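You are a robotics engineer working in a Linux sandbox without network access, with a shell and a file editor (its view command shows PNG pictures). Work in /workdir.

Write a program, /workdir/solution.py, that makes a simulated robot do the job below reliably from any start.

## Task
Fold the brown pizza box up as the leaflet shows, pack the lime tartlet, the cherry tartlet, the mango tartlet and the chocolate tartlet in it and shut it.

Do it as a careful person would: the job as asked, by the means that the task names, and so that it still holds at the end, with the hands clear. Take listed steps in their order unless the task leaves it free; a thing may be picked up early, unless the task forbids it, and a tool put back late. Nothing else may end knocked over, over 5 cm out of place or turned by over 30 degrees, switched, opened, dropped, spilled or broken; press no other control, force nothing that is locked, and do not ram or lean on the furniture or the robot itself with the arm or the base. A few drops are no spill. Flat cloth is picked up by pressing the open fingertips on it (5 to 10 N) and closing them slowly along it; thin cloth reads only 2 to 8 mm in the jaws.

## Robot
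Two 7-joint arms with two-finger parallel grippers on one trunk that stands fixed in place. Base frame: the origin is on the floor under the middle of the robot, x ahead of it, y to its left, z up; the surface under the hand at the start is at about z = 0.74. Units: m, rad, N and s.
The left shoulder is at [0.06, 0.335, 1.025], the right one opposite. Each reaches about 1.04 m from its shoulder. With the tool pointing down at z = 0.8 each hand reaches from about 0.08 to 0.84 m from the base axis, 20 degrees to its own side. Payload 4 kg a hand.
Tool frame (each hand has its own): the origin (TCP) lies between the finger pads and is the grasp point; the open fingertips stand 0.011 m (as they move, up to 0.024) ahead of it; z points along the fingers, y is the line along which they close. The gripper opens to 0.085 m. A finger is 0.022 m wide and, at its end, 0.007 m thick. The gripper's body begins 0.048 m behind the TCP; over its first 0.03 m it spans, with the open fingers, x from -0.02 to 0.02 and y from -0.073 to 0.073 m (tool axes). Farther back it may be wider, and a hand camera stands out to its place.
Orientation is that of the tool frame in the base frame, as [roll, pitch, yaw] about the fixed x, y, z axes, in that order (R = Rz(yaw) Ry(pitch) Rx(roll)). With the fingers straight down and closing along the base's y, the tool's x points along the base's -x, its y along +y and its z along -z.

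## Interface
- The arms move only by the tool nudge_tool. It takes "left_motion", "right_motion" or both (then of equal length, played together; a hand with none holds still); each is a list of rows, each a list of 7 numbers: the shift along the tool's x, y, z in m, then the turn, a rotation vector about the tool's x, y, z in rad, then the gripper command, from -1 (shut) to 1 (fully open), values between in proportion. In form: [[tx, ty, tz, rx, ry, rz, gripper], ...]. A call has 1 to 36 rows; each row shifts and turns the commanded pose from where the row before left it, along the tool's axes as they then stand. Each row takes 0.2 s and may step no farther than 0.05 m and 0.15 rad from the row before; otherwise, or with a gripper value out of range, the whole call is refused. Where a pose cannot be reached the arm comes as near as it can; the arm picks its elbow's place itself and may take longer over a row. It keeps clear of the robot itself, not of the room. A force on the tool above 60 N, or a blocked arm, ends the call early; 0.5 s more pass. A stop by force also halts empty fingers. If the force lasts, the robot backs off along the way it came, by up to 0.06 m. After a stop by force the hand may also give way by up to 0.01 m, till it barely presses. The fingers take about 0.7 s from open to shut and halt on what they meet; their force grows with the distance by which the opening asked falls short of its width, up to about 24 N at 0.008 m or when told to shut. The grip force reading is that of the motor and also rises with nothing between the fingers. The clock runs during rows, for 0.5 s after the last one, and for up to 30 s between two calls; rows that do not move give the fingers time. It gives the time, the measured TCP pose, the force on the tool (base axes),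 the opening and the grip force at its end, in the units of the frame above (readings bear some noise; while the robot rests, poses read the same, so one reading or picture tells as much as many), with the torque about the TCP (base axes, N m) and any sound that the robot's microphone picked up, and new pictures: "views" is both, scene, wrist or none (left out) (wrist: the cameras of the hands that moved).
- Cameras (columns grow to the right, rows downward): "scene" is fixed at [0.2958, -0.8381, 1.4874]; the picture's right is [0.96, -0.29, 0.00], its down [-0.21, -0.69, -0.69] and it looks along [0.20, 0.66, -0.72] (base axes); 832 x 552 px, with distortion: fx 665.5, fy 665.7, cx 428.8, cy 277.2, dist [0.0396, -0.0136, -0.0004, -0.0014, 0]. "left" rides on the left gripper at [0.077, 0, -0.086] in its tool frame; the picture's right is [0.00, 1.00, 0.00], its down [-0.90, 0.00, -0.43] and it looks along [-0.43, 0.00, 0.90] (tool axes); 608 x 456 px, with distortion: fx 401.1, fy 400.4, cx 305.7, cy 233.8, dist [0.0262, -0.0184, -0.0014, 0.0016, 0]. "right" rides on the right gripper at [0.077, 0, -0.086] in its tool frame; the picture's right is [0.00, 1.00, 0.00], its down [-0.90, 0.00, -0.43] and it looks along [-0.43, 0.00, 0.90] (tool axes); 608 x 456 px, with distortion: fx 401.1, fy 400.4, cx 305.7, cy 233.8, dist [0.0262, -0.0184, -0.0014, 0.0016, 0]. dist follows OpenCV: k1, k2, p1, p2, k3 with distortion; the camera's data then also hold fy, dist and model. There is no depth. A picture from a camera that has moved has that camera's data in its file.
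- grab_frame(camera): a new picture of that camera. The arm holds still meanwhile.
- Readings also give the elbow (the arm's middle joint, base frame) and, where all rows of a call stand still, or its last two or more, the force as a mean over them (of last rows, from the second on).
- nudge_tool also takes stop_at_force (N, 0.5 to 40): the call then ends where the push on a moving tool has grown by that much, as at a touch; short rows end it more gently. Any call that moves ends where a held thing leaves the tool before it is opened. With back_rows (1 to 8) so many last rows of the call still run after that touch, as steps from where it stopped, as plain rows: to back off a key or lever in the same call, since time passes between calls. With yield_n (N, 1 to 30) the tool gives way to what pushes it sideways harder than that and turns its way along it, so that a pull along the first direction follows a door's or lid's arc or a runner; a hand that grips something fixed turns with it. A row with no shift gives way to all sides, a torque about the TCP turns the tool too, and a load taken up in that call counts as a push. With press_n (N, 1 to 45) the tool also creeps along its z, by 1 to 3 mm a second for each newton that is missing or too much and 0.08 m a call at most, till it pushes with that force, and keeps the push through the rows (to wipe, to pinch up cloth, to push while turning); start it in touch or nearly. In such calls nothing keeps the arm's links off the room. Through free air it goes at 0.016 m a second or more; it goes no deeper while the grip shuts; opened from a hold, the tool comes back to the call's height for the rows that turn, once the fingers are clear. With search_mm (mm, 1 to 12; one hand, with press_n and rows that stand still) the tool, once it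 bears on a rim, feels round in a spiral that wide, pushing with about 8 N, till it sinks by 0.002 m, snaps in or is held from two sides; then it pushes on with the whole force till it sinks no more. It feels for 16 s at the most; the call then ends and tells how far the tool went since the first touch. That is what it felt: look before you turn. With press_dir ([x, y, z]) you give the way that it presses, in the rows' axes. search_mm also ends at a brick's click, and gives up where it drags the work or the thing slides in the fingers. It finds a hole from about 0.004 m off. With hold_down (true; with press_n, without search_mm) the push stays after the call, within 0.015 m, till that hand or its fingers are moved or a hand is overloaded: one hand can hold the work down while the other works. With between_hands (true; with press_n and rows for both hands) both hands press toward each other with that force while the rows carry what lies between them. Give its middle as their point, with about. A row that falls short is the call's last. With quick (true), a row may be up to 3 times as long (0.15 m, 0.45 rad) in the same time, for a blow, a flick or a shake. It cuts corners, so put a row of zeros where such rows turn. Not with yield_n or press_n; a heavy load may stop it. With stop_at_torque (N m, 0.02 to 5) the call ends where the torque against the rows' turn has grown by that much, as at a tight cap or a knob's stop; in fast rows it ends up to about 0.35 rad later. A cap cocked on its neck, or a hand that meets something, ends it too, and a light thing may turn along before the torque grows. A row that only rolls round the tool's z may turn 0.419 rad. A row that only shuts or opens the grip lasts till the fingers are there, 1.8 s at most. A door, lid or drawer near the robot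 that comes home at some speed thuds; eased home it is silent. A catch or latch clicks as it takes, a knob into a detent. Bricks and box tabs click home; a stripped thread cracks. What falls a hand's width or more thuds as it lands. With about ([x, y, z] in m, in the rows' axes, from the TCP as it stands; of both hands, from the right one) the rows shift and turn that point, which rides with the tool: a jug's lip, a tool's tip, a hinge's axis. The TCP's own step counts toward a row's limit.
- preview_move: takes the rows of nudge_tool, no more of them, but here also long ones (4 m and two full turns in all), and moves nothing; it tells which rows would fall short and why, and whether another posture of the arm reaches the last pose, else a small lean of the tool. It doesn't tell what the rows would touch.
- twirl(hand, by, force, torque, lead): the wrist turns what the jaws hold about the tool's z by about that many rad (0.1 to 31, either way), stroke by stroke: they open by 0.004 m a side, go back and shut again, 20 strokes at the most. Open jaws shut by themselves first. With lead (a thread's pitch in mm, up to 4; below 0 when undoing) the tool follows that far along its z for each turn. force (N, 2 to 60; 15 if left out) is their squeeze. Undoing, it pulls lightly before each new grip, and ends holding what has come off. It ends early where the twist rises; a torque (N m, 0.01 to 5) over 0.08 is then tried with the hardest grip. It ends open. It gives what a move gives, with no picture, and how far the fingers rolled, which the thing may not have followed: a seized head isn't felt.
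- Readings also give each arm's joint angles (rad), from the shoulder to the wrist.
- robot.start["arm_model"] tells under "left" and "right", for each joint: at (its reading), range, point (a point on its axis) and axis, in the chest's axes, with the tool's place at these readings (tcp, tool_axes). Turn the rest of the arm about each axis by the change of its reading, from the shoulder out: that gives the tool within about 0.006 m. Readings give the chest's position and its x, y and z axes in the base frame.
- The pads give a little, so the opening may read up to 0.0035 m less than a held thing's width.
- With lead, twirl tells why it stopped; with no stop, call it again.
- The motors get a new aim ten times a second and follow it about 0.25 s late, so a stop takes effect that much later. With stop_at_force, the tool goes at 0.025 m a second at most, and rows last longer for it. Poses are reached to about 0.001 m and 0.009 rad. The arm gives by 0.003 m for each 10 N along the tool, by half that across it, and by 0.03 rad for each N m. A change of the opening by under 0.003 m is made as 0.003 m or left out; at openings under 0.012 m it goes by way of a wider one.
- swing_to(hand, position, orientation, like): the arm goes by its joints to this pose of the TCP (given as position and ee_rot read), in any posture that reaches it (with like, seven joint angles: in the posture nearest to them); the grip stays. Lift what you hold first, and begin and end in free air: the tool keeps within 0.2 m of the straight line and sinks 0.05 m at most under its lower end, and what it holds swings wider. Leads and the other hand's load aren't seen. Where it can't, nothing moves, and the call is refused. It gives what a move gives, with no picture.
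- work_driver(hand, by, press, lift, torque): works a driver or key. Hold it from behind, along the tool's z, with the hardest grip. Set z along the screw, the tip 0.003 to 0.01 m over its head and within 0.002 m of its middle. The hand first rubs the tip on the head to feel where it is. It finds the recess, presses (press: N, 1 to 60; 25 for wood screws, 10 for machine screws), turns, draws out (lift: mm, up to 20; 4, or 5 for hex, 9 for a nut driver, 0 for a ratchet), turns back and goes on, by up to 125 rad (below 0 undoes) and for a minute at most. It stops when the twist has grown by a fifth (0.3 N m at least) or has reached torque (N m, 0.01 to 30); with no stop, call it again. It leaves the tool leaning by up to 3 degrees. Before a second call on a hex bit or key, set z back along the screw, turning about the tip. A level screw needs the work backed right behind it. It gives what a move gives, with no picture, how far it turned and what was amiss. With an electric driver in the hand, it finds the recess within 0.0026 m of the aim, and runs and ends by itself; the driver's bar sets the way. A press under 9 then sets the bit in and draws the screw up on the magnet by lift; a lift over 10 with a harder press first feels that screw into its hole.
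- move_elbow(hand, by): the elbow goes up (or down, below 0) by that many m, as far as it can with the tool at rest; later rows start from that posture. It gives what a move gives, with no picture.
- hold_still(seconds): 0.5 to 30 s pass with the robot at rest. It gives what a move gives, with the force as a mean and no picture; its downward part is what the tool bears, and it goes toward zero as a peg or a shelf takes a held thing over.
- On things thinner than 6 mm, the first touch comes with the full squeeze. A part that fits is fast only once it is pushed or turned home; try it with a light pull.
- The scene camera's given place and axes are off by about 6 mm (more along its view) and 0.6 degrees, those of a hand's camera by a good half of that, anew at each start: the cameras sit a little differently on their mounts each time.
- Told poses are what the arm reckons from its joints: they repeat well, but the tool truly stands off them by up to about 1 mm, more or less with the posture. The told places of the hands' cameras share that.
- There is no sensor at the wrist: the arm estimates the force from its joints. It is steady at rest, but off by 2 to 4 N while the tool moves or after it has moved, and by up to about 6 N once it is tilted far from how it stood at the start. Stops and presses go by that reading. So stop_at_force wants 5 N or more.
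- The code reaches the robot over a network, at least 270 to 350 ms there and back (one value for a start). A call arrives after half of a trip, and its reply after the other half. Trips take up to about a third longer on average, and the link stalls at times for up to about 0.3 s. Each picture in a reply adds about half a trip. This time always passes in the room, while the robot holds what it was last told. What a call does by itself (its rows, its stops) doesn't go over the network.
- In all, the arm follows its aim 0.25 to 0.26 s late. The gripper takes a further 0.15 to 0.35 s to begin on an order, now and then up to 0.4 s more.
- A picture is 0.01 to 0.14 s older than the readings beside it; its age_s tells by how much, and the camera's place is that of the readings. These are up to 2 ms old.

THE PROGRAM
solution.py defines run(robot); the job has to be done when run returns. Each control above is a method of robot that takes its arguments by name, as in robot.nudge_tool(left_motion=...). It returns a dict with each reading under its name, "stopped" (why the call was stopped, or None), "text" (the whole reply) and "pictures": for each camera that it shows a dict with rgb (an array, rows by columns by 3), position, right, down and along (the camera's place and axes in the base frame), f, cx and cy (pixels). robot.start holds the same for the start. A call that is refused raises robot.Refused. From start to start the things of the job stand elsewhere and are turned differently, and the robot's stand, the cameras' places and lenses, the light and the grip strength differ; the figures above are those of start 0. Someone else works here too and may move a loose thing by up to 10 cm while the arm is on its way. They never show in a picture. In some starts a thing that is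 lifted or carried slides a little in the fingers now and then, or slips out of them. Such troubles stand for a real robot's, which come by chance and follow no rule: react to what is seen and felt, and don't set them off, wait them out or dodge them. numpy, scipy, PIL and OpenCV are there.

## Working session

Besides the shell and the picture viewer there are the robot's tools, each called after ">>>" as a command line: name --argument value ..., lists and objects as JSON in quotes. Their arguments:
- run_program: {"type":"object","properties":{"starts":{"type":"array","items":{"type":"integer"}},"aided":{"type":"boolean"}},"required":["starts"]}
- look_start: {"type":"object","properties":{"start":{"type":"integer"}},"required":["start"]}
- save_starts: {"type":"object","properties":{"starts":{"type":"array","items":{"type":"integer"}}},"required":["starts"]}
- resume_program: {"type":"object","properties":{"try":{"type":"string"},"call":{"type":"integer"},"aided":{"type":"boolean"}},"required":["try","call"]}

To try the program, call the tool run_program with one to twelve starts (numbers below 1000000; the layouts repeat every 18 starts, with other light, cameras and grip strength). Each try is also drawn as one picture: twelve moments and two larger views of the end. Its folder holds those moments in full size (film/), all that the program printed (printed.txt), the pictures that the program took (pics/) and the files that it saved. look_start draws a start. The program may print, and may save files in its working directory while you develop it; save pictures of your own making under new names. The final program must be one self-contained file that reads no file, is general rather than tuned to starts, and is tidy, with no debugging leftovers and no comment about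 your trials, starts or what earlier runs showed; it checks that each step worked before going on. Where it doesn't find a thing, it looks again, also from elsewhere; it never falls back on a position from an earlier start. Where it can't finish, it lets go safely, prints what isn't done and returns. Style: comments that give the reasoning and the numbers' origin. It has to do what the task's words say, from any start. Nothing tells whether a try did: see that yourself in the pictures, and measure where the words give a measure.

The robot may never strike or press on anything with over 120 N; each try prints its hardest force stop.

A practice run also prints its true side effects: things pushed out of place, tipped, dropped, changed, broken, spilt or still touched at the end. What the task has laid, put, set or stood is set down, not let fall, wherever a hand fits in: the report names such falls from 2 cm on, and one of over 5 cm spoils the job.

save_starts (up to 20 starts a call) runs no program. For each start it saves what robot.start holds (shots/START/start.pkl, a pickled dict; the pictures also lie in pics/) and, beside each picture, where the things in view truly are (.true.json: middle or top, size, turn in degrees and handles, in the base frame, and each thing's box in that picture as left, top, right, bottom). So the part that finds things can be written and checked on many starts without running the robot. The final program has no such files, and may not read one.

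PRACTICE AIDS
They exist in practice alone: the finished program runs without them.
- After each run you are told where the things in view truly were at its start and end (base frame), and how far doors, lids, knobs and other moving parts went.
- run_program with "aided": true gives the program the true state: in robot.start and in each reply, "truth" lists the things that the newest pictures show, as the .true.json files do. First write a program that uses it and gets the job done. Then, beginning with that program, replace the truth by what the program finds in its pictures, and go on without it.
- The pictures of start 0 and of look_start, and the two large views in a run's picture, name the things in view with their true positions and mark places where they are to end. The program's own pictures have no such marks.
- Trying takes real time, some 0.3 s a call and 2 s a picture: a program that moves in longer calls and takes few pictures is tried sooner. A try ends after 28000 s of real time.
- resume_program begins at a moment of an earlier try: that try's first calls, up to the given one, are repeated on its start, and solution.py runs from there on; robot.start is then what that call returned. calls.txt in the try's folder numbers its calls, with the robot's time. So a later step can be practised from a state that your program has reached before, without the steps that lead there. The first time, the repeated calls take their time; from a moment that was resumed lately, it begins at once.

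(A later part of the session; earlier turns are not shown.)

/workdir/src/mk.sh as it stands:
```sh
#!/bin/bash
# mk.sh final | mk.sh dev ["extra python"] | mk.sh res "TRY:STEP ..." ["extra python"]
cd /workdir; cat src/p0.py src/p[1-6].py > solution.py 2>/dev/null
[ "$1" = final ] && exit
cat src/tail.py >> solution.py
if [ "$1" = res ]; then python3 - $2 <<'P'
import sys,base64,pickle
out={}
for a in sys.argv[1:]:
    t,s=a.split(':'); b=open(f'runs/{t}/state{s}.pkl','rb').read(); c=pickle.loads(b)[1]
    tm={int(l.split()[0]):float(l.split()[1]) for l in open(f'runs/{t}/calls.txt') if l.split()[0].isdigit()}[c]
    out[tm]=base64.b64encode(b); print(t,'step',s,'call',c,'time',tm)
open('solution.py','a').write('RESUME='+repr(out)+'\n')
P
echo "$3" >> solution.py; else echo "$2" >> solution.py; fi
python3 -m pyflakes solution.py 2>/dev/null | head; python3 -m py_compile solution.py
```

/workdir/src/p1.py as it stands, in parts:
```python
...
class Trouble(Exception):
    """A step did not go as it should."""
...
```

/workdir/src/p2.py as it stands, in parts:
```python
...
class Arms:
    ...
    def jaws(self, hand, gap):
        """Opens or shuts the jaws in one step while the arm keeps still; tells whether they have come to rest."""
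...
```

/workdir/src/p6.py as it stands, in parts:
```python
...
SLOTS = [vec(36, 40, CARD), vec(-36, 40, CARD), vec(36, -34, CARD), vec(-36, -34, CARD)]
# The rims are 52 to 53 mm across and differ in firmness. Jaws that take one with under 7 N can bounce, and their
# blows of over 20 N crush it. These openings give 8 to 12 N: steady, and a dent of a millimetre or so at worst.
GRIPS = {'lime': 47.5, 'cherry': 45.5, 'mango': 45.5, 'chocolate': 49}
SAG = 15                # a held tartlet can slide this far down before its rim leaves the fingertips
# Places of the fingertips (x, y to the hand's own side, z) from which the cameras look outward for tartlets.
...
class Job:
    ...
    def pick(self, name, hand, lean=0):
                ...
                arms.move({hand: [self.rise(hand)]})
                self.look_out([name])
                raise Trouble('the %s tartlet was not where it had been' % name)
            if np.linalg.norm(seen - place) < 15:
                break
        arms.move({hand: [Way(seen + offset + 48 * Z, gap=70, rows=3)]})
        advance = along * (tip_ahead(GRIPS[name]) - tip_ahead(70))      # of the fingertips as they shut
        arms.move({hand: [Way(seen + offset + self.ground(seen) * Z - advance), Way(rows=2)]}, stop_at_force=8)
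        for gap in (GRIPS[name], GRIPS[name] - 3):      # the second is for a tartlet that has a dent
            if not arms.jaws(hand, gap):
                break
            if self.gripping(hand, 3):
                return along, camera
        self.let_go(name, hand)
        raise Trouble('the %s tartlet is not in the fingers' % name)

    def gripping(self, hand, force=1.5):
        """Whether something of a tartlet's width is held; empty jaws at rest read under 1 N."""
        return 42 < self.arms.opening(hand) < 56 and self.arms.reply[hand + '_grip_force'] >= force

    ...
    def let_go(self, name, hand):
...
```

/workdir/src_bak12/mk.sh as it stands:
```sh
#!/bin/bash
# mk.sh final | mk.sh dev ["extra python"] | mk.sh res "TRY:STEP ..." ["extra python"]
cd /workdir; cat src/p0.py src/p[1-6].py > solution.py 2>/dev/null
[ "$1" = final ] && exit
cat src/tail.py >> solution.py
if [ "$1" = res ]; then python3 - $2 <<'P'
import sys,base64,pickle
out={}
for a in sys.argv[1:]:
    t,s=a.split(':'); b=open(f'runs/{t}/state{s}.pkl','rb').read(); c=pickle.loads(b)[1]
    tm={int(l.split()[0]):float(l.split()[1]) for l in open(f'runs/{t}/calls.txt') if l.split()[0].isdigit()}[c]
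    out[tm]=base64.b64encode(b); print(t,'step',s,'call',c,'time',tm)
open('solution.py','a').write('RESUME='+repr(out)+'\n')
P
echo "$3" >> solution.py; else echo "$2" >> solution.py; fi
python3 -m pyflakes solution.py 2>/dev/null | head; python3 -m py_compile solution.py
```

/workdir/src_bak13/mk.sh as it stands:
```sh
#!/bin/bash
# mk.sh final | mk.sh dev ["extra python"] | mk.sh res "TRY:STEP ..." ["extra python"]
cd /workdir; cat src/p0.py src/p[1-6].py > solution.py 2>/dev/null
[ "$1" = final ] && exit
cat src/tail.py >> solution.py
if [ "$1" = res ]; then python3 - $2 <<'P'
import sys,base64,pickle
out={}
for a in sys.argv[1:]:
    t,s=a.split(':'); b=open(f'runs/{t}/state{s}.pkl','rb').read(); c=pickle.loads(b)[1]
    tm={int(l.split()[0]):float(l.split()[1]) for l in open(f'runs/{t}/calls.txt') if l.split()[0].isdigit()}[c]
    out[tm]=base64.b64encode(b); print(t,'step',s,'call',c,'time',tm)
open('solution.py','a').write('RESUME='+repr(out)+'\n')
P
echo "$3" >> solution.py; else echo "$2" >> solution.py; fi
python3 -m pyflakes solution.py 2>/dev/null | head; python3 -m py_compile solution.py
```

```bash
cd /workdir; cp -r src src_bak14; python3 - <<'P'
p='src/p6.py'; s=open(p).read()
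old=s[s.index("# The rims are 52 to 53 mm"):s.index("SAG = 15")]
new='''# The rims are 52 to 53 mm across. Jaws that take one with under 7 N can bounce, with blows of over 20 N. That crushes
# the soft kinds, cherry and mango, so these get a steady 9 to 12 N, which dents them by a millimetre at worst. The
# firm kinds get 5 to 7 N: the harder the squeeze, the farther a tartlet is flung if it slips out.
GRIPS = {'lime': 49, 'cherry': 45.5, 'mango': 45.5, 'chocolate': 50.3}
'''
s=s.replace(old,new)
old=s[s.index("        for gap in (GRIPS[name], GRIPS[name] - 3):"):s.index("        self.let_go(name, hand)\n        raise Trouble('the %s tartlet is not in the fingers'")]
new='''        gap = GRIPS[name]
        for _ in range(4):
            if not arms.jaws(hand, gap) or self.gripping(hand, 16):     # they have bounced
                arms.jaws(hand, 70)
            elif self.gripping(hand, 3):
                return along, camera
            else:
                gap = GRIPS[name] - 3       # for a tartlet that has a dent
'''
s=s.replace(old,new)
open(p,'w').write(s)
P
src/mk.sh dev
```

```text
(no output)
```

>>> run_program --starts '[256,257,258,259,260,261,262,263,264,265,266,267]'

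```text
start 256: the program ran to its end; ended at 829 s after 220 calls; force stops 0; side effects: none; picture: runs/106_start256/film.png
truly, at the start (base frame, m): brown pizza box middle [0.507, -0.144, 0.741], turned 14.0 degrees; lime tartlet middle [0.624, 0.248, 0.755], turned -44.0 degrees; brown pizza box inside top [0.506, -0.142, 0.743], turned 14.0 degrees; cherry tartlet middle [0.565, -0.374, 0.755], turned -65.0 degrees; mango tartlet middle [0.834, 0.117, 0.755], turned -2.0 degrees; chocolate tartlet middle [0.689, -0.41, 0.755], turned 116.0 degrees; brown pizza box right lid wing middle [0.549, 0.109, 0.741], turned to 0.0 degrees (shut 90.0, open 0.0); brown pizza box lid middle [0.449, 0.08, 0.741], turned to -0.0 degrees (shut 90.0, open 0.0); brown pizza box lid flap middle [0.422, 0.186, 0.741], turned to 0.0 degrees (shut 90.0, open 0.0); brown pizza box right back ear middle [0.587, -0.001, 0.741], turned to 0.0 degrees (shut 90.0, open 0.0); brown pizza box inner wall middle [0.549, -0.306, 0.741], turned to 0.0 degrees (shut 90.0, open 0.0); brown pizza box wall top middle [0.543, -0.282, 0.741], turned to -0.0 degrees (shut 90.0, open 0.0); brown pizza box left front ear middle [0.427, -0.288, 0.741], turned to 0.0 degrees (shut 90.0, open 0.0); brown pizza box back wall middle [0.477, -0.029, 0.741], turned to -0.0 degrees (shut 90.0, open 0.0); brown pizza box front wall middle [0.536, -0.258, 0.741], turned to -0.0 degrees (shut 90.0, open 0.0); brown pizza box left lid wing middle [0.348, 0.057, 0.741], turned to 0.0 degrees (shut 90.0, open 0.0)
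truly, at the end (base frame, m): brown pizza box middle [0.534, -0.104, 0.741], turned 1.0 degrees; brown pizza box inside top [0.534, -0.102, 0.743], turned 1.0 degrees; brown pizza box wall top middle [0.536, -0.197, 0.784], turned to 90.9 degrees (shut 90.0, open 0.0); brown pizza box front wall middle [0.536, -0.2, 0.763], turned to 89.3 degrees (shut 90.0, open 0.0); brown pizza box lid flap middle [0.536, -0.189, 0.765], turned to 86.0 degrees (shut 90.0, open 0.0); brown pizza box inner wall middle [0.536, -0.193, 0.763], turned to 88.2 degrees (shut 90.0, open 0.0); brown pizza box lid middle [0.534, -0.096, 0.783], turned to 93.5 degrees (shut 90.0, open 0.0); brown pizza box right lid wing middle [0.62, -0.097, 0.767], turned to 94.2 degrees (shut 90.0, open 0.0); brown pizza box left lid wing middle [0.448, -0.101, 0.767], turned to 94.1 degrees (shut 90.0, open 0.0); brown pizza box right side middle [0.625, -0.102, 0.763], turned to 89.7 degrees (shut 90.0, open 0.0); brown pizza box left side middle [0.442, -0.105, 0.763], turned to 89.2 degrees (shut 90.0, open 0.0); brown pizza box back wall middle [0.532, -0.006, 0.763], turned to 87.1 degrees (shut 90.0, open 0.0); box leaflet middle [0.886, -0.164, 0.873], turned -86.0 degrees
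truly, parts that move: brown pizza box right lid wing turns from 90 (shut) to 0 (open) degrees: 0 at the start, 0 to 158.1 on the way, 94.2 at the end; brown pizza box lid turns from 90 (shut) to 0 (open) degrees: -0 at the start, -1.1 to 93.5 on the way, 93.5 at the end; brown pizza box lid flap turns from 90 (shut) to 0 (open) degrees: 0 at the start, 0 to 112.6 on the way, 86 at the end; brown pizza box right back ear turns from 90 (shut) to 0 (open) degrees: 0 at the start, -27.9 to 147.3 on the way, 89.3 at the end; brown pizza box inner wall turns from 90 (shut) to 0 (open) degrees: 0 at the start, 0 to 105.8 on the way, 88.2 at the end; brown pizza box wall top turns from 90 (shut) to 0 (open) degrees: -0 at the start, -0 to 97.7 on the way, 90.9 at the end; brown pizza box left front ear turns from 90 (shut) to 0 (open) degrees: 0 at the start, -27.9 to 145.7 on the way, 89.5 at the end; brown pizza box back wall turns from 90 (shut) to 0 (open) degrees: -0 at the start, -0.1 to 90.6 on the way, 87.1 at the end
[208] packed cherry[ 35.6 -34.7] chocolate[-37.4 -35.2] lime[36.1 39.8] mango[-35.3  40.7]
[220] finished

start 257: the program ran to its end; ended at 836 s after 224 calls; force stops 0; side effects: none; picture: runs/106_start257/film.png
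truly, at the start (base frame, m): brown pizza box middle [0.601, 0.109, 0.741], turned 36.0 degrees; lime tartlet middle [0.603, 0.505, 0.755], turned -14.0 degrees; brown pizza box inside top [0.6, 0.11, 0.743], turned 36.0 degrees; cherry tartlet middle [0.638, -0.334, 0.755], turned 28.0 degrees; mango tartlet middle [0.761, 0.412, 0.755], turned 68.0 degrees; chocolate tartlet middle [0.624, -0.173, 0.755], turned -174.0 degrees; brown pizza box lid middle [0.467, 0.297, 0.741], turned to 0.0 degrees (shut 90.0, open 0.0); brown pizza box lid flap middle [0.403, 0.385, 0.741], turned to 0.0 degrees (shut 90.0, open 0.0); brown pizza box left front ear middle [0.58, -0.055, 0.741], turned to 0.0 degrees (shut 90.0, open 0.0); brown pizza box left lid wing middle [0.381, 0.239, 0.741], turned to 0.0 degrees (shut 90.0, open 0.0); brown pizza box left side middle [0.509, 0.043, 0.741], turned to 0.0 degrees (shut 90.0, open 0.0); brown pizza box right lid wing middle [0.549, 0.359, 0.741], turned to 0.0 degrees (shut 90.0, open 0.0); brown pizza box back wall middle [0.532, 0.205, 0.741], turned to -0.0 degrees (shut 90.0, open 0.0); brown pizza box left back ear middle [0.441, 0.139, 0.741], turned to 0.0 degrees (shut 90.0, open 0.0); brown pizza box right back ear middle [0.625, 0.27, 0.741], turned to 0.0 degrees (shut 90.0, open 0.0); brown pizza box front wall middle [0.67, 0.013, 0.741], turned to -0.0 degrees (shut 90.0, open 0.0)
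truly, at the end (base frame, m): brown pizza box middle [0.572, -0.073, 0.741], turned 1.0 degrees; brown pizza box inside top [0.572, -0.072, 0.743], turned 1.0 degrees; brown pizza box wall top middle [0.574, -0.167, 0.784], turned to 90.9 degrees (shut 90.0, open 0.0); brown pizza box front wall middle [0.574, -0.17, 0.763], turned to 89.3 degrees (shut 90.0, open 0.0); brown pizza box lid flap middle [0.574, -0.159, 0.765], turned to 85.9 degrees (shut 90.0, open 0.0); brown pizza box inner wall middle [0.574, -0.163, 0.763], turned to 88.1 degrees (shut 90.0, open 0.0); brown pizza box lid middle [0.572, -0.066, 0.783], turned to 93.6 degrees (shut 90.0, open 0.0); brown pizza box left lid wing middle [0.487, -0.07, 0.767], turned to 94.9 degrees (shut 90.0, open 0.0); brown pizza box right lid wing middle [0.658, -0.068, 0.767], turned to 95.4 degrees (shut 90.0, open 0.0); brown pizza box left side middle [0.481, -0.075, 0.763], turned to 89.2 degrees (shut 90.0, open 0.0); brown pizza box right side middle [0.664, -0.072, 0.763], turned to 89.6 degrees (shut 90.0, open 0.0); brown pizza box back wall middle [0.571, 0.024, 0.763], turned to 87.1 degrees (shut 90.0, open 0.0)
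truly, parts that move: brown pizza box lid turns from 90 (shut) to 0 (open) degrees: 0 at the start, -1 to 93.6 on the way, 93.6 at the end; brown pizza box lid flap turns from 90 (shut) to 0 (open) degrees: 0 at the start, 0 to 112.9 on the way, 85.9 at the end; brown pizza box left front ear turns from 90 (shut) to 0 (open) degrees: 0 at the start, -27.9 to 146.1 on the way, 89.5 at the end; brown pizza box left lid wing turns from 90 (shut) to 0 (open) degrees: 0 at the start, 0 to 159.1 on the way, 94.9 at the end; brown pizza box left side turns from 90 (shut) to 0 (open) degrees: 0 at the start, 0 to 146.5 on the way, 89.2 at the end; brown pizza box right lid wing turns from 90 (shut) to 0 (open) degrees: 0 at the start, 0 to 160.1 on the way, 95.4 at the end; brown pizza box back wall turns from 90 (shut) to 0 (open) degrees: -0 at the start, -0.1 to 90.6 on the way, 87.1 at the end; brown pizza box left back ear turns from 90 (shut) to 0 (open) degrees: 0 at the start, -27.9 to 143.6 on the way, 89.3 at the end
[212] packed lime[35.7 43.2] mango[-36.4  42.2] cherry[ 36.  -32.8] chocolate[-36.  -32.5]
[224] finished

start 258: the program ran to its end; ended at 848 s after 226 calls; force stops 0; side effects: none; picture: runs/106_start258/film.png
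truly, at the start (base frame, m): brown pizza box middle [0.609, -0.133, 0.741], turned 5.0 degrees; lime tartlet middle [0.512, 0.276, 0.755], turned 56.0 degrees; brown pizza box inside top [0.609, -0.131, 0.743], turned 5.0 degrees; cherry tartlet middle [0.546, -0.415, 0.755], turned -139.0 degrees; mango tartlet middle [0.709, 0.263, 0.755], turned 47.0 degrees; chocolate tartlet middle [0.675, -0.465, 0.755], turned -177.0 degrees; brown pizza box lid flap middle [0.578, 0.205, 0.741], turned to 0.0 degrees (shut 90.0, open 0.0); brown pizza box left lid wing middle [0.484, 0.091, 0.741], turned to 0.0 degrees (shut 90.0, open 0.0); brown pizza box lid middle [0.588, 0.097, 0.741], turned to 0.0 degrees (shut 90.0, open 0.0); brown pizza box right lid wing middle [0.691, 0.11, 0.741], turned to 0.0 degrees (shut 90.0, open 0.0); brown pizza box left back ear middle [0.486, -0.026, 0.741], turned to 0.0 degrees (shut 90.0, open 0.0); brown pizza box back wall middle [0.598, -0.015, 0.741], turned to -0.0 degrees (shut 90.0, open 0.0); brown pizza box left front ear middle [0.508, -0.263, 0.741], turned to 0.0 degrees (shut 90.0, open 0.0); brown pizza box left side middle [0.497, -0.144, 0.741], turned to 0.0 degrees (shut 90.0, open 0.0); brown pizza box front wall middle [0.62, -0.251, 0.741], turned to -0.0 degrees (shut 90.0, open 0.0); brown pizza box wall top middle [0.623, -0.276, 0.741], turned to 0.0 degrees (shut 90.0, open 0.0)
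truly, at the end (base frame, m): brown pizza box middle [0.57, -0.103, 0.741], turned 0.0 degrees; brown pizza box inside top [0.57, -0.101, 0.743], turned 0.0 degrees; brown pizza box wall top middle [0.57, -0.197, 0.785], turned to 90.4 degrees (shut 90.0, open 0.0); brown pizza box front wall middle [0.57, -0.2, 0.763], turned to 89.3 degrees (shut 90.0, open 0.0); brown pizza box lid flap middle [0.57, -0.188, 0.764], turned to 85.8 degrees (shut 90.0, open 0.0); brown pizza box inner wall middle [0.57, -0.193, 0.763], turned to 88.7 degrees (shut 90.0, open 0.0); brown pizza box lid middle [0.57, -0.096, 0.783], turned to 93.7 degrees (shut 90.0, open 0.0); brown pizza box left lid wing middle [0.484, -0.099, 0.766], turned to 94.0 degrees (shut 90.0, open 0.0); brown pizza box right lid wing middle [0.655, -0.098, 0.766], turned to 95.2 degrees (shut 90.0, open 0.0); brown pizza box left side middle [0.478, -0.104, 0.763], turned to 89.3 degrees (shut 90.0, open 0.0); brown pizza box right side middle [0.661, -0.103, 0.763], turned to 89.5 degrees (shut 90.0, open 0.0); brown pizza box back wall middle [0.569, -0.005, 0.763], turned to 87.1 degrees (shut 90.0, open 0.0); box leaflet middle [0.937, -0.21, 0.873], turned -107.0 degrees
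truly, parts that move: brown pizza box lid flap turns from 90 (shut) to 0 (open) degrees: 0 at the start, 0 to 114 on the way, 85.8 at the end; brown pizza box left lid wing turns from 90 (shut) to 0 (open) degrees: 0 at the start, 0 to 157.1 on the way, 94 at the end; brown pizza box lid turns from 90 (shut) to 0 (open) degrees: 0 at the start, -1.1 to 93.7 on the way, 93.7 at the end; brown pizza box right lid wing turns from 90 (shut) to 0 (open) degrees: 0 at the start, 0 to 159.7 on the way, 95.2 at the end; brown pizza box left back ear turns from 90 (shut) to 0 (open) degrees: 0 at the start, -27.9 to 144.9 on the way, 89.3 at the end; brown pizza box back wall turns from 90 (shut) to 0 (open) degrees: -0 at the start, -0.2 to 90.6 on the way, 87.1 at the end; brown pizza box left front ear turns from 90 (shut) to 0 (open) degrees: 0 at the start, -27.9 to 147.7 on the way, 89.5 at the end; brown pizza box left side turns from 90 (shut) to 0 (open) degrees: 0 at the start, 0 to 146.5 on the way, 89.3 at the end
[200]   trouble: the chocolate tartlet was not where it had been
[214] packed lime[34.4 40.5] cherry[ 34.9 -33.3] chocolate[-35.7 -32.9] mango[-36.7  41.1]
[226] finished

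start 259: the program ran to its end; ended at 831 s after 217 calls; force stops 0; side effects: none; picture: runs/106_start259/film.png
truly, at the start (base frame, m): brown pizza box middle [0.612, -0.091, 0.741], turned -18.0 degrees; lime tartlet middle [0.529, 0.313, 0.755], turned -98.0 degrees; brown pizza box inside top [0.612, -0.089, 0.743], turned -18.0 degrees; cherry tartlet middle [0.615, -0.412, 0.755], turned 63.0 degrees; mango tartlet middle [0.789, 0.321, 0.755], turned -4.0 degrees; chocolate tartlet middle [0.737, -0.52, 0.755], turned -149.0 degrees; brown pizza box left lid wing middle [0.586, 0.164, 0.741], turned to 0.0 degrees (shut 90.0, open 0.0); brown pizza box left back ear middle [0.541, 0.056, 0.741], turned to 0.0 degrees (shut 90.0, open 0.0); brown pizza box inner wall middle [0.559, -0.25, 0.741], turned to 0.0 degrees (shut 90.0, open 0.0); brown pizza box left front ear middle [0.467, -0.17, 0.741], turned to 0.0 degrees (shut 90.0, open 0.0); brown pizza box wall top middle [0.567, -0.227, 0.741], turned to 0.0 degrees (shut 90.0, open 0.0); brown pizza box front wall middle [0.575, -0.203, 0.741], turned to -0.0 degrees (shut 90.0, open 0.0); brown pizza box lid middle [0.684, 0.129, 0.741], turned to 0.0 degrees (shut 90.0, open 0.0); brown pizza box back wall middle [0.649, 0.021, 0.741], turned to -0.0 degrees (shut 90.0, open 0.0); brown pizza box lid flap middle [0.718, 0.232, 0.741], turned to 0.0 degrees (shut 90.0, open 0.0); brown pizza box left side middle [0.504, -0.056, 0.741], turned to 0.0 degrees (shut 90.0, open 0.0)
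truly, at the end (base frame, m): brown pizza box middle [0.572, -0.088, 0.741], turned 0.0 degrees; brown pizza box inside top [0.572, -0.086, 0.743], turned 0.0 degrees; brown pizza box wall top middle [0.572, -0.181, 0.785], turned to 90.5 degrees (shut 90.0, open 0.0); brown pizza box front wall middle [0.572, -0.185, 0.763], turned to 89.3 degrees (shut 90.0, open 0.0); brown pizza box lid flap middle [0.572, -0.173, 0.765], turned to 85.9 degrees (shut 90.0, open 0.0); brown pizza box lid middle [0.572, -0.081, 0.783], turned to 93.7 degrees (shut 90.0, open 0.0); brown pizza box left lid wing middle [0.486, -0.084, 0.767], turned to 94.3 degrees (shut 90.0, open 0.0); brown pizza box right lid wing middle [0.658, -0.083, 0.767], turned to 93.6 degrees (shut 90.0, open 0.0); brown pizza box left side middle [0.48, -0.088, 0.763], turned to 89.5 degrees (shut 90.0, open 0.0); brown pizza box right side middle [0.663, -0.088, 0.763], turned to 89.6 degrees (shut 90.0, open 0.0); brown pizza box back wall middle [0.571, 0.01, 0.763], turned to 87.1 degrees (shut 90.0, open 0.0); box leaflet middle [0.921, -0.121, 0.873], turned -96.0 degrees
truly, parts that move: brown pizza box left lid wing turns from 90 (shut) to 0 (open) degrees: 0 at the start, 0 to 158.1 on the way, 94.3 at the end; brown pizza box left back ear turns from 90 (shut) to 0 (open) degrees: 0 at the start, -27.9 to 147.9 on the way, 89.3 at the end; brown pizza box inner wall turns from 90 (shut) to 0 (open) degrees: 0 at the start, 0 to 106.6 on the way, 88.6 at the end; brown pizza box left front ear turns from 90 (shut) to 0 (open) degrees: 0 at the start, -27.9 to 147.1 on the way, 89.5 at the end; brown pizza box wall top turns from 90 (shut) to 0 (open) degrees: 0 at the start, 0 to 97.5 on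 the way, 90.5 at the end; brown pizza box front wall turns from 90 (shut) to 0 (open) degrees: -0 at the start, -0.1 to 92 on the way, 89.3 at the end; brown pizza box lid turns from 90 (shut) to 0 (open) degrees: 0 at the start, -1.2 to 93.7 on the way, 93.7 at the end; brown pizza box back wall turns from 90 (shut) to 0 (open) degrees: -0 at the start, -0.1 to 90.9 on the way, 87.1 at the end
[205] packed lime[34.3 39.3] cherry[ 33.3 -34.2] chocolate[-37.4 -34.5] mango[-36.7  38.7]
[217] finished

start 260: the program ran to its end; ended at 790 s after 204 calls; force stops 0; side effects: none; picture: runs/106_start260/film.png
truly, at the start (base frame, m): brown pizza box middle [0.541, -0.139, 0.741], turned -26.0 degrees; lime tartlet middle [0.447, 0.292, 0.755], turned 148.0 degrees; brown pizza box inside top [0.542, -0.138, 0.743], turned -26.0 degrees; cherry tartlet middle [0.506, -0.447, 0.755], turned 179.0 degrees; mango tartlet middle [0.59, 0.35, 0.755], turned -135.0 degrees; chocolate tartlet middle [0.609, -0.472, 0.755], turned 6.0 degrees; brown pizza box left lid wing middle [0.55, 0.117, 0.741], turned to 0.0 degrees (shut 90.0, open 0.0); brown pizza box left back ear middle [0.491, 0.016, 0.741], turned to 0.0 degrees (shut 90.0, open 0.0); brown pizza box lid middle [0.642, 0.069, 0.741], turned to 0.0 degrees (shut 90.0, open 0.0); brown pizza box back wall middle [0.593, -0.033, 0.741], turned to -0.0 degrees (shut 90.0, open 0.0); brown pizza box lid flap middle [0.689, 0.167, 0.741], turned to 0.0 degrees (shut 90.0, open 0.0); brown pizza box inner wall middle [0.468, -0.29, 0.741], turned to 0.0 degrees (shut 90.0, open 0.0); brown pizza box wall top middle [0.479, -0.268, 0.741], turned to 0.0 degrees (shut 90.0, open 0.0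); brown pizza box left side middle [0.439, -0.09, 0.741], turned to 0.0 degrees (shut 90.0, open 0.0); brown pizza box front wall middle [0.49, -0.246, 0.741], turned to -0.0 degrees (shut 90.0, open 0.0); brown pizza box right lid wing middle [0.736, 0.026, 0.741], turned to 0.0 degrees (shut 90.0, open 0.0)
truly, at the end (base frame, m): brown pizza box middle [0.539, -0.102, 0.741], turned -1.0 degrees; brown pizza box inside top [0.539, -0.1, 0.743], turned -1.0 degrees; brown pizza box wall top middle [0.537, -0.196, 0.784], turned to 91.3 degrees (shut 90.0, open 0.0); brown pizza box front wall middle [0.537, -0.199, 0.763], turned to 89.3 degrees (shut 90.0, open 0.0); brown pizza box lid flap middle [0.537, -0.187, 0.764], turned to 85.8 degrees (shut 90.0, open 0.0); brown pizza box inner wall middle [0.537, -0.192, 0.763], turned to 87.8 degrees (shut 90.0, open 0.0); brown pizza box lid middle [0.539, -0.095, 0.783], turned to 93.8 degrees (shut 90.0, open 0.0); brown pizza box right lid wing middle [0.625, -0.099, 0.766], turned to 94.8 degrees (shut 90.0, open 0.0); brown pizza box left lid wing middle [0.453, -0.096, 0.766], turned to 94.7 degrees (shut 90.0, open 0.0); brown pizza box right side middle [0.63, -0.104, 0.763], turned to 89.8 degrees (shut 90.0, open 0.0); brown pizza box left side middle [0.447, -0.101, 0.763], turned to 89.7 degrees (shut 90.0, open 0.0); brown pizza box back wall middle [0.541, -0.004, 0.763], turned to 87.1 degrees (shut 90.0, open 0.0); box leaflet middle [0.877, -0.193, 0.873], turned -108.0 degrees
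truly, parts that move: brown pizza box left lid wing turns from 90 (shut) to 0 (open) degrees: 0 at the start, 0 to 158.7 on the way, 94.7 at the end; brown pizza box left back ear turns from 90 (shut) to 0 (open) degrees: 0 at the start, -27.9 to 146.2 on the way, 89.3 at the end; brown pizza box lid turns from 90 (shut) to 0 (open) degrees: 0 at the start, -1.2 to 93.8 on the way, 93.8 at the end; brown pizza box back wall turns from 90 (shut) to 0 (open) degrees: -0 at the start, -0.2 to 90.6 on the way, 87.1 at the end; brown pizza box lid flap turns from 90 (shut) to 0 (open) degrees: 0 at the start, 0 to 115.2 on the way, 85.8 at the end; brown pizza box inner wall turns from 90 (shut) to 0 (open) degrees: 0 at the start, 0 to 106.5 on the way, 87.8 at the end; brown pizza box wall top turns from 90 (shut) to 0 (open) degrees: 0 at the start, 0 to 97.7 on the way, 91.3 at the end; brown pizza box left side turns from 90 (shut) to 0 (open) degrees: 0 at the start, 0 to 146.5 on the way, 89.7 at the end
[192] packed lime[37.  38.3] mango[-34.5  38.6] chocolate[-37.3 -35.5] cherry[ 36.3 -35.3]
[204] finished

start 261: the program ran to its end; ended at 860 s after 222 calls; force stops 0; side effects: none; picture: runs/106_start261/film.png
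truly, at the start (base frame, m): brown pizza box middle [0.576, 0.066, 0.741], turned 13.0 degrees; lime tartlet middle [0.535, 0.48, 0.755], turned -8.0 degrees; brown pizza box inside top [0.576, 0.067, 0.743], turned 13.0 degrees; cherry tartlet middle [0.663, -0.296, 0.755], turned 88.0 degrees; mango tartlet middle [0.738, 0.47, 0.755], turned 67.0 degrees; chocolate tartlet middle [0.745, -0.199, 0.755], turned 108.0 degrees; brown pizza box lid flap middle [0.5, 0.397, 0.741], turned to 0.0 degrees (shut 90.0, open 0.0); brown pizza box lid middle [0.524, 0.291, 0.741], turned to 0.0 degrees (shut 90.0, open 0.0); brown pizza box left lid wing middle [0.423, 0.271, 0.741], turned to 0.0 degrees (shut 90.0, open 0.0); brown pizza box right lid wing middle [0.625, 0.317, 0.741], turned to 0.0 degrees (shut 90.0, open 0.0); brown pizza box left front ear middle [0.493, -0.077, 0.741], turned to 0.0 degrees (shut 90.0, open 0.0); brown pizza box inner wall middle [0.613, -0.098, 0.741], turned to 0.0 degrees (shut 90.0, open 0.0); brown pizza box wall top middle [0.608, -0.074, 0.741], turned to 0.0 degrees (shut 90.0, open 0.0); brown pizza box back wall middle [0.55, 0.181, 0.741], turned to -0.0 degrees (shut 90.0, open 0.0); brown pizza box front wall middle [0.602, -0.05, 0.741], turned to -0.0 degrees (shut 90.0, open 0.0); brown pizza box left back ear middle [0.44, 0.155, 0.741], turned to 0.0 degrees (shut 90.0, open 0.0)
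truly, at the end (base frame, m): brown pizza box middle [0.571, -0.071, 0.741], turned 0.0 degrees; brown pizza box inside top [0.571, -0.069, 0.743], turned 0.0 degrees; brown pizza box wall top middle [0.571, -0.165, 0.784], turned to 90.7 degrees (shut 90.0, open 0.0); brown pizza box front wall middle [0.571, -0.168, 0.763], turned to 89.3 degrees (shut 90.0, open 0.0); brown pizza box inner wall middle [0.571, -0.161, 0.763], turned to 88.3 degrees (shut 90.0, open 0.0); brown pizza box lid flap middle [0.571, -0.156, 0.764], turned to 85.8 degrees (shut 90.0, open 0.0); brown pizza box lid middle [0.571, -0.064, 0.783], turned to 93.8 degrees (shut 90.0, open 0.0); brown pizza box right lid wing middle [0.656, -0.067, 0.766], turned to 95.3 degrees (shut 90.0, open 0.0); brown pizza box left lid wing middle [0.485, -0.067, 0.766], turned to 94.0 degrees (shut 90.0, open 0.0); brown pizza box left side middle [0.479, -0.071, 0.763], turned to 89.5 degrees (shut 90.0, open 0.0); brown pizza box right side middle [0.662, -0.071, 0.763], turned to 89.5 degrees (shut 90.0, open 0.0); brown pizza box back wall middle [0.571, 0.027, 0.763], turned to 87.1 degrees (shut 90.0, open 0.0); box leaflet middle [0.921, 0.061, 0.873], turned -92.0 degrees
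truly, parts that move: brown pizza box lid flap turns from 90 (shut) to 0 (open) degrees: 0 at the start, 0 to 112.5 on the way, 85.8 at the end; brown pizza box lid turns from 90 (shut) to 0 (open) degrees: 0 at the start, -1.2 to 93.8 on the way, 93.8 at the end; brown pizza box left lid wing turns from 90 (shut) to 0 (open) degrees: 0 at the start, 0 to 157.6 on the way, 94 at the end; brown pizza box right lid wing turns from 90 (shut) to 0 (open) degrees: 0 at the start, 0 to 159.9 on the way, 95.3 at the end; brown pizza box left front ear turns from 90 (shut) to 0 (open) degrees: 0 at the start, -27.9 to 145.3 on the way, 89.5 at the end; brown pizza box inner wall turns from 90 (shut) to 0 (open) degrees: 0 at the start, 0 to 106 on the way, 88.3 at the end; brown pizza box wall top turns from 90 (shut) to 0 (open) degrees: 0 at the start, 0 to 97.7 on the way, 90.7 at the end; brown pizza box back wall turns from 90 (shut) to 0 (open) degrees: -0 at the start, -0.1 to 90.7 on the way, 87.1 at the end
[196]   trouble: a move ended early (stopped in row 5 (right hand): the held thing left the tool; the commanded pose is now the measured one)
[210] packed lime[33.4 39.3] mango[-38.6  40.4] cherry[ 35.4 -35. ] chocolate[-36.8 -36.5]
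[222] finished

start 262: the program ran to its end; ended at 803 s after 217 calls; force stops 0; side effects: none; picture: runs/106_start262/film.png
truly, at the start (base frame, m): brown pizza box middle [0.609, -0.036, 0.741], turned 21.0 degrees; lime tartlet middle [0.637, 0.361, 0.755], turned 104.0 degrees; brown pizza box inside top [0.608, -0.035, 0.743], turned 21.0 degrees; cherry tartlet middle [0.55, -0.292, 0.755], turned -65.0 degrees; mango tartlet middle [0.816, 0.283, 0.755], turned -19.0 degrees; chocolate tartlet middle [0.654, -0.352, 0.755], turned 143.0 degrees; brown pizza box lid middle [0.526, 0.18, 0.741], turned to 0.0 degrees (shut 90.0, open 0.0); brown pizza box lid flap middle [0.488, 0.281, 0.741], turned to 0.0 degrees (shut 90.0, open 0.0); brown pizza box left lid wing middle [0.428, 0.145, 0.741], turned to 0.0 degrees (shut 90.0, open 0.0); brown pizza box right lid wing middle [0.622, 0.219, 0.741], turned to 0.0 degrees (shut 90.0, open 0.0); brown pizza box back wall middle [0.567, 0.074, 0.741], turned to -0.0 degrees (shut 90.0, open 0.0); brown pizza box left back ear middle [0.461, 0.033, 0.741], turned to 0.0 degrees (shut 90.0, open 0.0); brown pizza box right back ear middle [0.672, 0.114, 0.741], turned to 0.0 degrees (shut 90.0, open 0.0); brown pizza box left side middle [0.503, -0.077, 0.741], turned to 0.0 degrees (shut 90.0, open 0.0); brown pizza box left front ear middle [0.546, -0.189, 0.741], turned to 0.0 degrees (shut 90.0, open 0.0); brown pizza box right side middle [0.715, 0.004, 0.741], turned to 0.0 degrees (shut 90.0, open 0.0)
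truly, at the end (base frame, m): brown pizza box middle [0.57, -0.073, 0.741], turned 0.0 degrees; brown pizza box inside top [0.57, -0.071, 0.743], turned 0.0 degrees; brown pizza box wall top middle [0.571, -0.166, 0.784], turned to 91.0 degrees (shut 90.0, open 0.0); brown pizza box front wall middle [0.571, -0.17, 0.763], turned to 89.3 degrees (shut 90.0, open 0.0); brown pizza box lid flap middle [0.571, -0.158, 0.765], turned to 86.2 degrees (shut 90.0, open 0.0); brown pizza box inner wall middle [0.571, -0.163, 0.763], turned to 88.1 degrees (shut 90.0, open 0.0); brown pizza box lid middle [0.57, -0.066, 0.783], turned to 93.4 degrees (shut 90.0, open 0.0); brown pizza box left lid wing middle [0.484, -0.069, 0.767], turned to 94.1 degrees (shut 90.0, open 0.0); brown pizza box right lid wing middle [0.656, -0.068, 0.767], turned to 94.8 degrees (shut 90.0, open 0.0); brown pizza box left side middle [0.479, -0.074, 0.763], turned to 89.7 degrees (shut 90.0, open 0.0); brown pizza box right side middle [0.662, -0.072, 0.763], turned to 89.2 degrees (shut 90.0, open 0.0); brown pizza box back wall middle [0.569, 0.025, 0.763], turned to 87.4 degrees (shut 90.0, open 0.0); brown pizza box left back ear middle [0.502, 0.02, 0.763], turned to 89.4 degrees (shut 90.0, open 0.0)
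truly, parts that move: brown pizza box lid turns from 90 (shut) to 0 (open) degrees: 0 at the start, -1.2 to 93.4 on the way, 93.4 at the end; brown pizza box lid flap turns from 90 (shut) to 0 (open) degrees: 0 at the start, 0 to 115 on the way, 86.2 at the end; brown pizza box left lid wing turns from 90 (shut) to 0 (open) degrees: 0 at the start, 0 to 157.5 on the way, 94.1 at the end; brown pizza box right lid wing turns from 90 (shut) to 0 (open) degrees: 0 at the start, 0 to 159.1 on the way, 94.8 at the end; brown pizza box back wall turns from 90 (shut) to 0 (open) degrees: -0 at the start, -0.2 to 90.6 on the way, 87.4 at the end; brown pizza box left back ear turns from 90 (shut) to 0 (open) degrees: 0 at the start, -26.6 to 148.5 on the way, 89.4 at the end; brown pizza box right back ear turns from 90 (shut) to 0 (open) degrees: 0 at the start, -27.9 to 143.8 on the way, 89.3 at the end; brown pizza box left side turns from 90 (shut) to 0 (open) degrees: 0 at the start, 0 to 145.5 on the way, 89.7 at the end
[205] packed lime[34.  40.6] cherry[ 37.6 -34.4] chocolate[-34.2 -34.2] mango[-36.6  40. ]
[217] finished

start 263: the program ran to its end; ended at 789 s after 204 calls; force stops 0; side effects: none; picture: runs/106_start263/film.png
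truly, at the start (base frame, m): brown pizza box middle [0.594, 0.064, 0.741], turned 168.0 degrees; lime tartlet middle [0.614, 0.391, 0.755], turned 145.0 degrees; brown pizza box inside top [0.594, 0.062, 0.743], turned 168.0 degrees; cherry tartlet middle [0.48, -0.336, 0.755], turned 38.0 degrees; mango tartlet middle [0.799, 0.408, 0.755], turned -168.0 degrees; chocolate tartlet middle [0.679, -0.344, 0.755], turned -90.0 degrees; brown pizza box lid middle [0.546, -0.162, 0.741], turned to 0.0 degrees (shut 90.0, open 0.0); brown pizza box lid flap middle [0.524, -0.269, 0.741], turned to 0.0 degrees (shut 90.0, open 0.0); brown pizza box right lid wing middle [0.444, -0.144, 0.741], turned to 0.0 degrees (shut 90.0, open 0.0); brown pizza box left lid wing middle [0.647, -0.187, 0.741], turned to 0.0 degrees (shut 90.0, open 0.0); brown pizza box back wall middle [0.57, -0.052, 0.741], turned to -0.0 degrees (shut 90.0, open 0.0); brown pizza box right back ear middle [0.459, -0.028, 0.741], turned to 0.0 degrees (shut 90.0, open 0.0); brown pizza box left back ear middle [0.68, -0.075, 0.741], turned to 0.0 degrees (shut 90.0, open 0.0); brown pizza box right front ear middle [0.509, 0.205, 0.741], turned to -0.0 degrees (shut 90.0, open 0.0); brown pizza box inner wall middle [0.629, 0.228, 0.741], turned to 0.0 degrees (shut 90.0, open 0.0); brown pizza box wall top middle [0.624, 0.204, 0.741], turned to 0.0 degrees (shut 90.0, open 0.0)
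truly, at the end (base frame, m): brown pizza box middle [0.549, 0.073, 0.741], turned 180.0 degrees; brown pizza box inside top [0.549, 0.072, 0.743], turned 180.0 degrees; brown pizza box wall top middle [0.549, 0.167, 0.785], turned to 90.1 degrees (shut 90.0, open 0.0); brown pizza box front wall middle [0.549, 0.17, 0.763], turned to 89.3 degrees (shut 90.0, open 0.0); brown pizza box lid flap middle [0.549, 0.158, 0.765], turned to 85.8 degrees (shut 90.0, open 0.0); brown pizza box inner wall middle [0.549, 0.163, 0.763], turned to 89.0 degrees (shut 90.0, open 0.0); brown pizza box lid middle [0.549, 0.066, 0.783], turned to 93.7 degrees (shut 90.0, open 0.0); brown pizza box right lid wing middle [0.463, 0.069, 0.766], turned to 94.0 degrees (shut 90.0, open 0.0); brown pizza box left lid wing middle [0.634, 0.068, 0.766], turned to 95.4 degrees (shut 90.0, open 0.0); brown pizza box right side middle [0.457, 0.074, 0.763], turned to 89.4 degrees (shut 90.0, open 0.0); brown pizza box left side middle [0.64, 0.073, 0.763], turned to 89.8 degrees (shut 90.0, open 0.0); brown pizza box back wall middle [0.548, -0.024, 0.763], turned to 87.1 degrees (shut 90.0, open 0.0); box leaflet middle [0.886, 0.054, 0.873], turned -90.0 degrees
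truly, parts that move: brown pizza box lid turns from 90 (shut) to 0 (open) degrees: 0 at the start, -1.1 to 93.7 on the way, 93.7 at the end; brown pizza box lid flap turns from 90 (shut) to 0 (open) degrees: 0 at the start, 0 to 114.5 on the way, 85.8 at the end; brown pizza box right lid wing turns from 90 (shut) to 0 (open) degrees: 0 at the start, 0 to 157.6 on the way, 94 at the end; brown pizza box left lid wing turns from 90 (shut) to 0 (open) degrees: 0 at the start, 0 to 160 on the way, 95.4 at the end; brown pizza box back wall turns from 90 (shut) to 0 (open) degrees: -0 at the start, -0 to 90.7 on the way, 87.1 at the end; brown pizza box right back ear turns from 90 (shut) to 0 (open) degrees: 0 at the start, -27.9 to 145.1 on the way, 89.3 at the end; brown pizza box left back ear turns from 90 (shut) to 0 (open) degrees: 0 at the start, -27.9 to 146.7 on the way, 89.3 at the end; brown pizza box right front ear turns from 90 (shut) to 0 (open) degrees: -0 at the start, -27.9 to 149.1 on the way, 89.5 at the end
[192] packed lime[ 36.9 -32.2] cherry[34.5 41.5] chocolate[-38.5  43.6] mango[-36.7 -32.2]
[204] finished

start 264: the program ran to its end; ended at 830 s after 219 calls; force stops 0; side effects: tartlet broken; picture: runs/106_start264/film.png
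truly, at the start (base frame, m): brown pizza box middle [0.578, -0.032, 0.741], turned -14.0 degrees; lime tartlet middle [0.674, 0.386, 0.755], turned -102.0 degrees; brown pizza box inside top [0.578, -0.03, 0.743], turned -14.0 degrees; cherry tartlet middle [0.436, -0.38, 0.755], turned -177.0 degrees; mango tartlet middle [0.439, 0.305, 0.755], turned 88.0 degrees; chocolate tartlet middle [0.607, -0.449, 0.755], turned -84.0 degrees; brown pizza box left back ear middle [0.496, 0.109, 0.741], turned to 0.0 degrees (shut 90.0, open 0.0); brown pizza box left lid wing middle [0.533, 0.22, 0.741], turned to 0.0 degrees (shut 90.0, open 0.0); brown pizza box back wall middle [0.606, 0.083, 0.741], turned to -0.0 degrees (shut 90.0, open 0.0); brown pizza box lid middle [0.633, 0.193, 0.741], turned to 0.0 degrees (shut 90.0, open 0.0); brown pizza box inner wall middle [0.538, -0.195, 0.741], turned to 0.0 degrees (shut 90.0, open 0.0); brown pizza box wall top middle [0.544, -0.171, 0.741], turned to 0.0 degrees (shut 90.0, open 0.0); brown pizza box front wall middle [0.55, -0.147, 0.741], turned to -0.0 degrees (shut 90.0, open 0.0); brown pizza box left front ear middle [0.439, -0.122, 0.741], turned to -0.0 degrees (shut 90.0, open 0.0); brown pizza box left side middle [0.468, -0.005, 0.741], turned to 0.0 degrees (shut 90.0, open 0.0); brown pizza box right front ear middle [0.659, -0.176, 0.741], turned to -0.0 degrees (shut 90.0, open 0.0)
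truly, at the end (base frame, m): brown pizza box middle [0.536, -0.072, 0.741], turned 1.0 degrees; brown pizza box inside top [0.536, -0.07, 0.743], turned 1.0 degrees; brown pizza box wall top middle [0.538, -0.165, 0.784], turned to 90.9 degrees (shut 90.0, open 0.0); brown pizza box front wall middle [0.538, -0.169, 0.763], turned to 89.3 degrees (shut 90.0, open 0.0); brown pizza box inner wall middle [0.538, -0.162, 0.763], turned to 88.2 degrees (shut 90.0, open 0.0); brown pizza box lid flap middle [0.538, -0.157, 0.764], turned to 85.7 degrees (shut 90.0, open 0.0); brown pizza box lid middle [0.536, -0.065, 0.783], turned to 93.8 degrees (shut 90.0, open 0.0); brown pizza box left lid wing middle [0.45, -0.069, 0.766], turned to 94.2 degrees (shut 90.0, open 0.0); brown pizza box right lid wing middle [0.622, -0.066, 0.766], turned to 95.1 degrees (shut 90.0, open 0.0); brown pizza box left side middle [0.445, -0.074, 0.763], turned to 89.5 degrees (shut 90.0, open 0.0); brown pizza box right side middle [0.628, -0.07, 0.763], turned to 89.3 degrees (shut 90.0, open 0.0); box leaflet middle [0.823, -0.228, 0.873], turned -93.0 degrees; brown pizza box back wall middle [0.534, 0.026, 0.763], turned to 87.2 degrees (shut 90.0, open 0.0)
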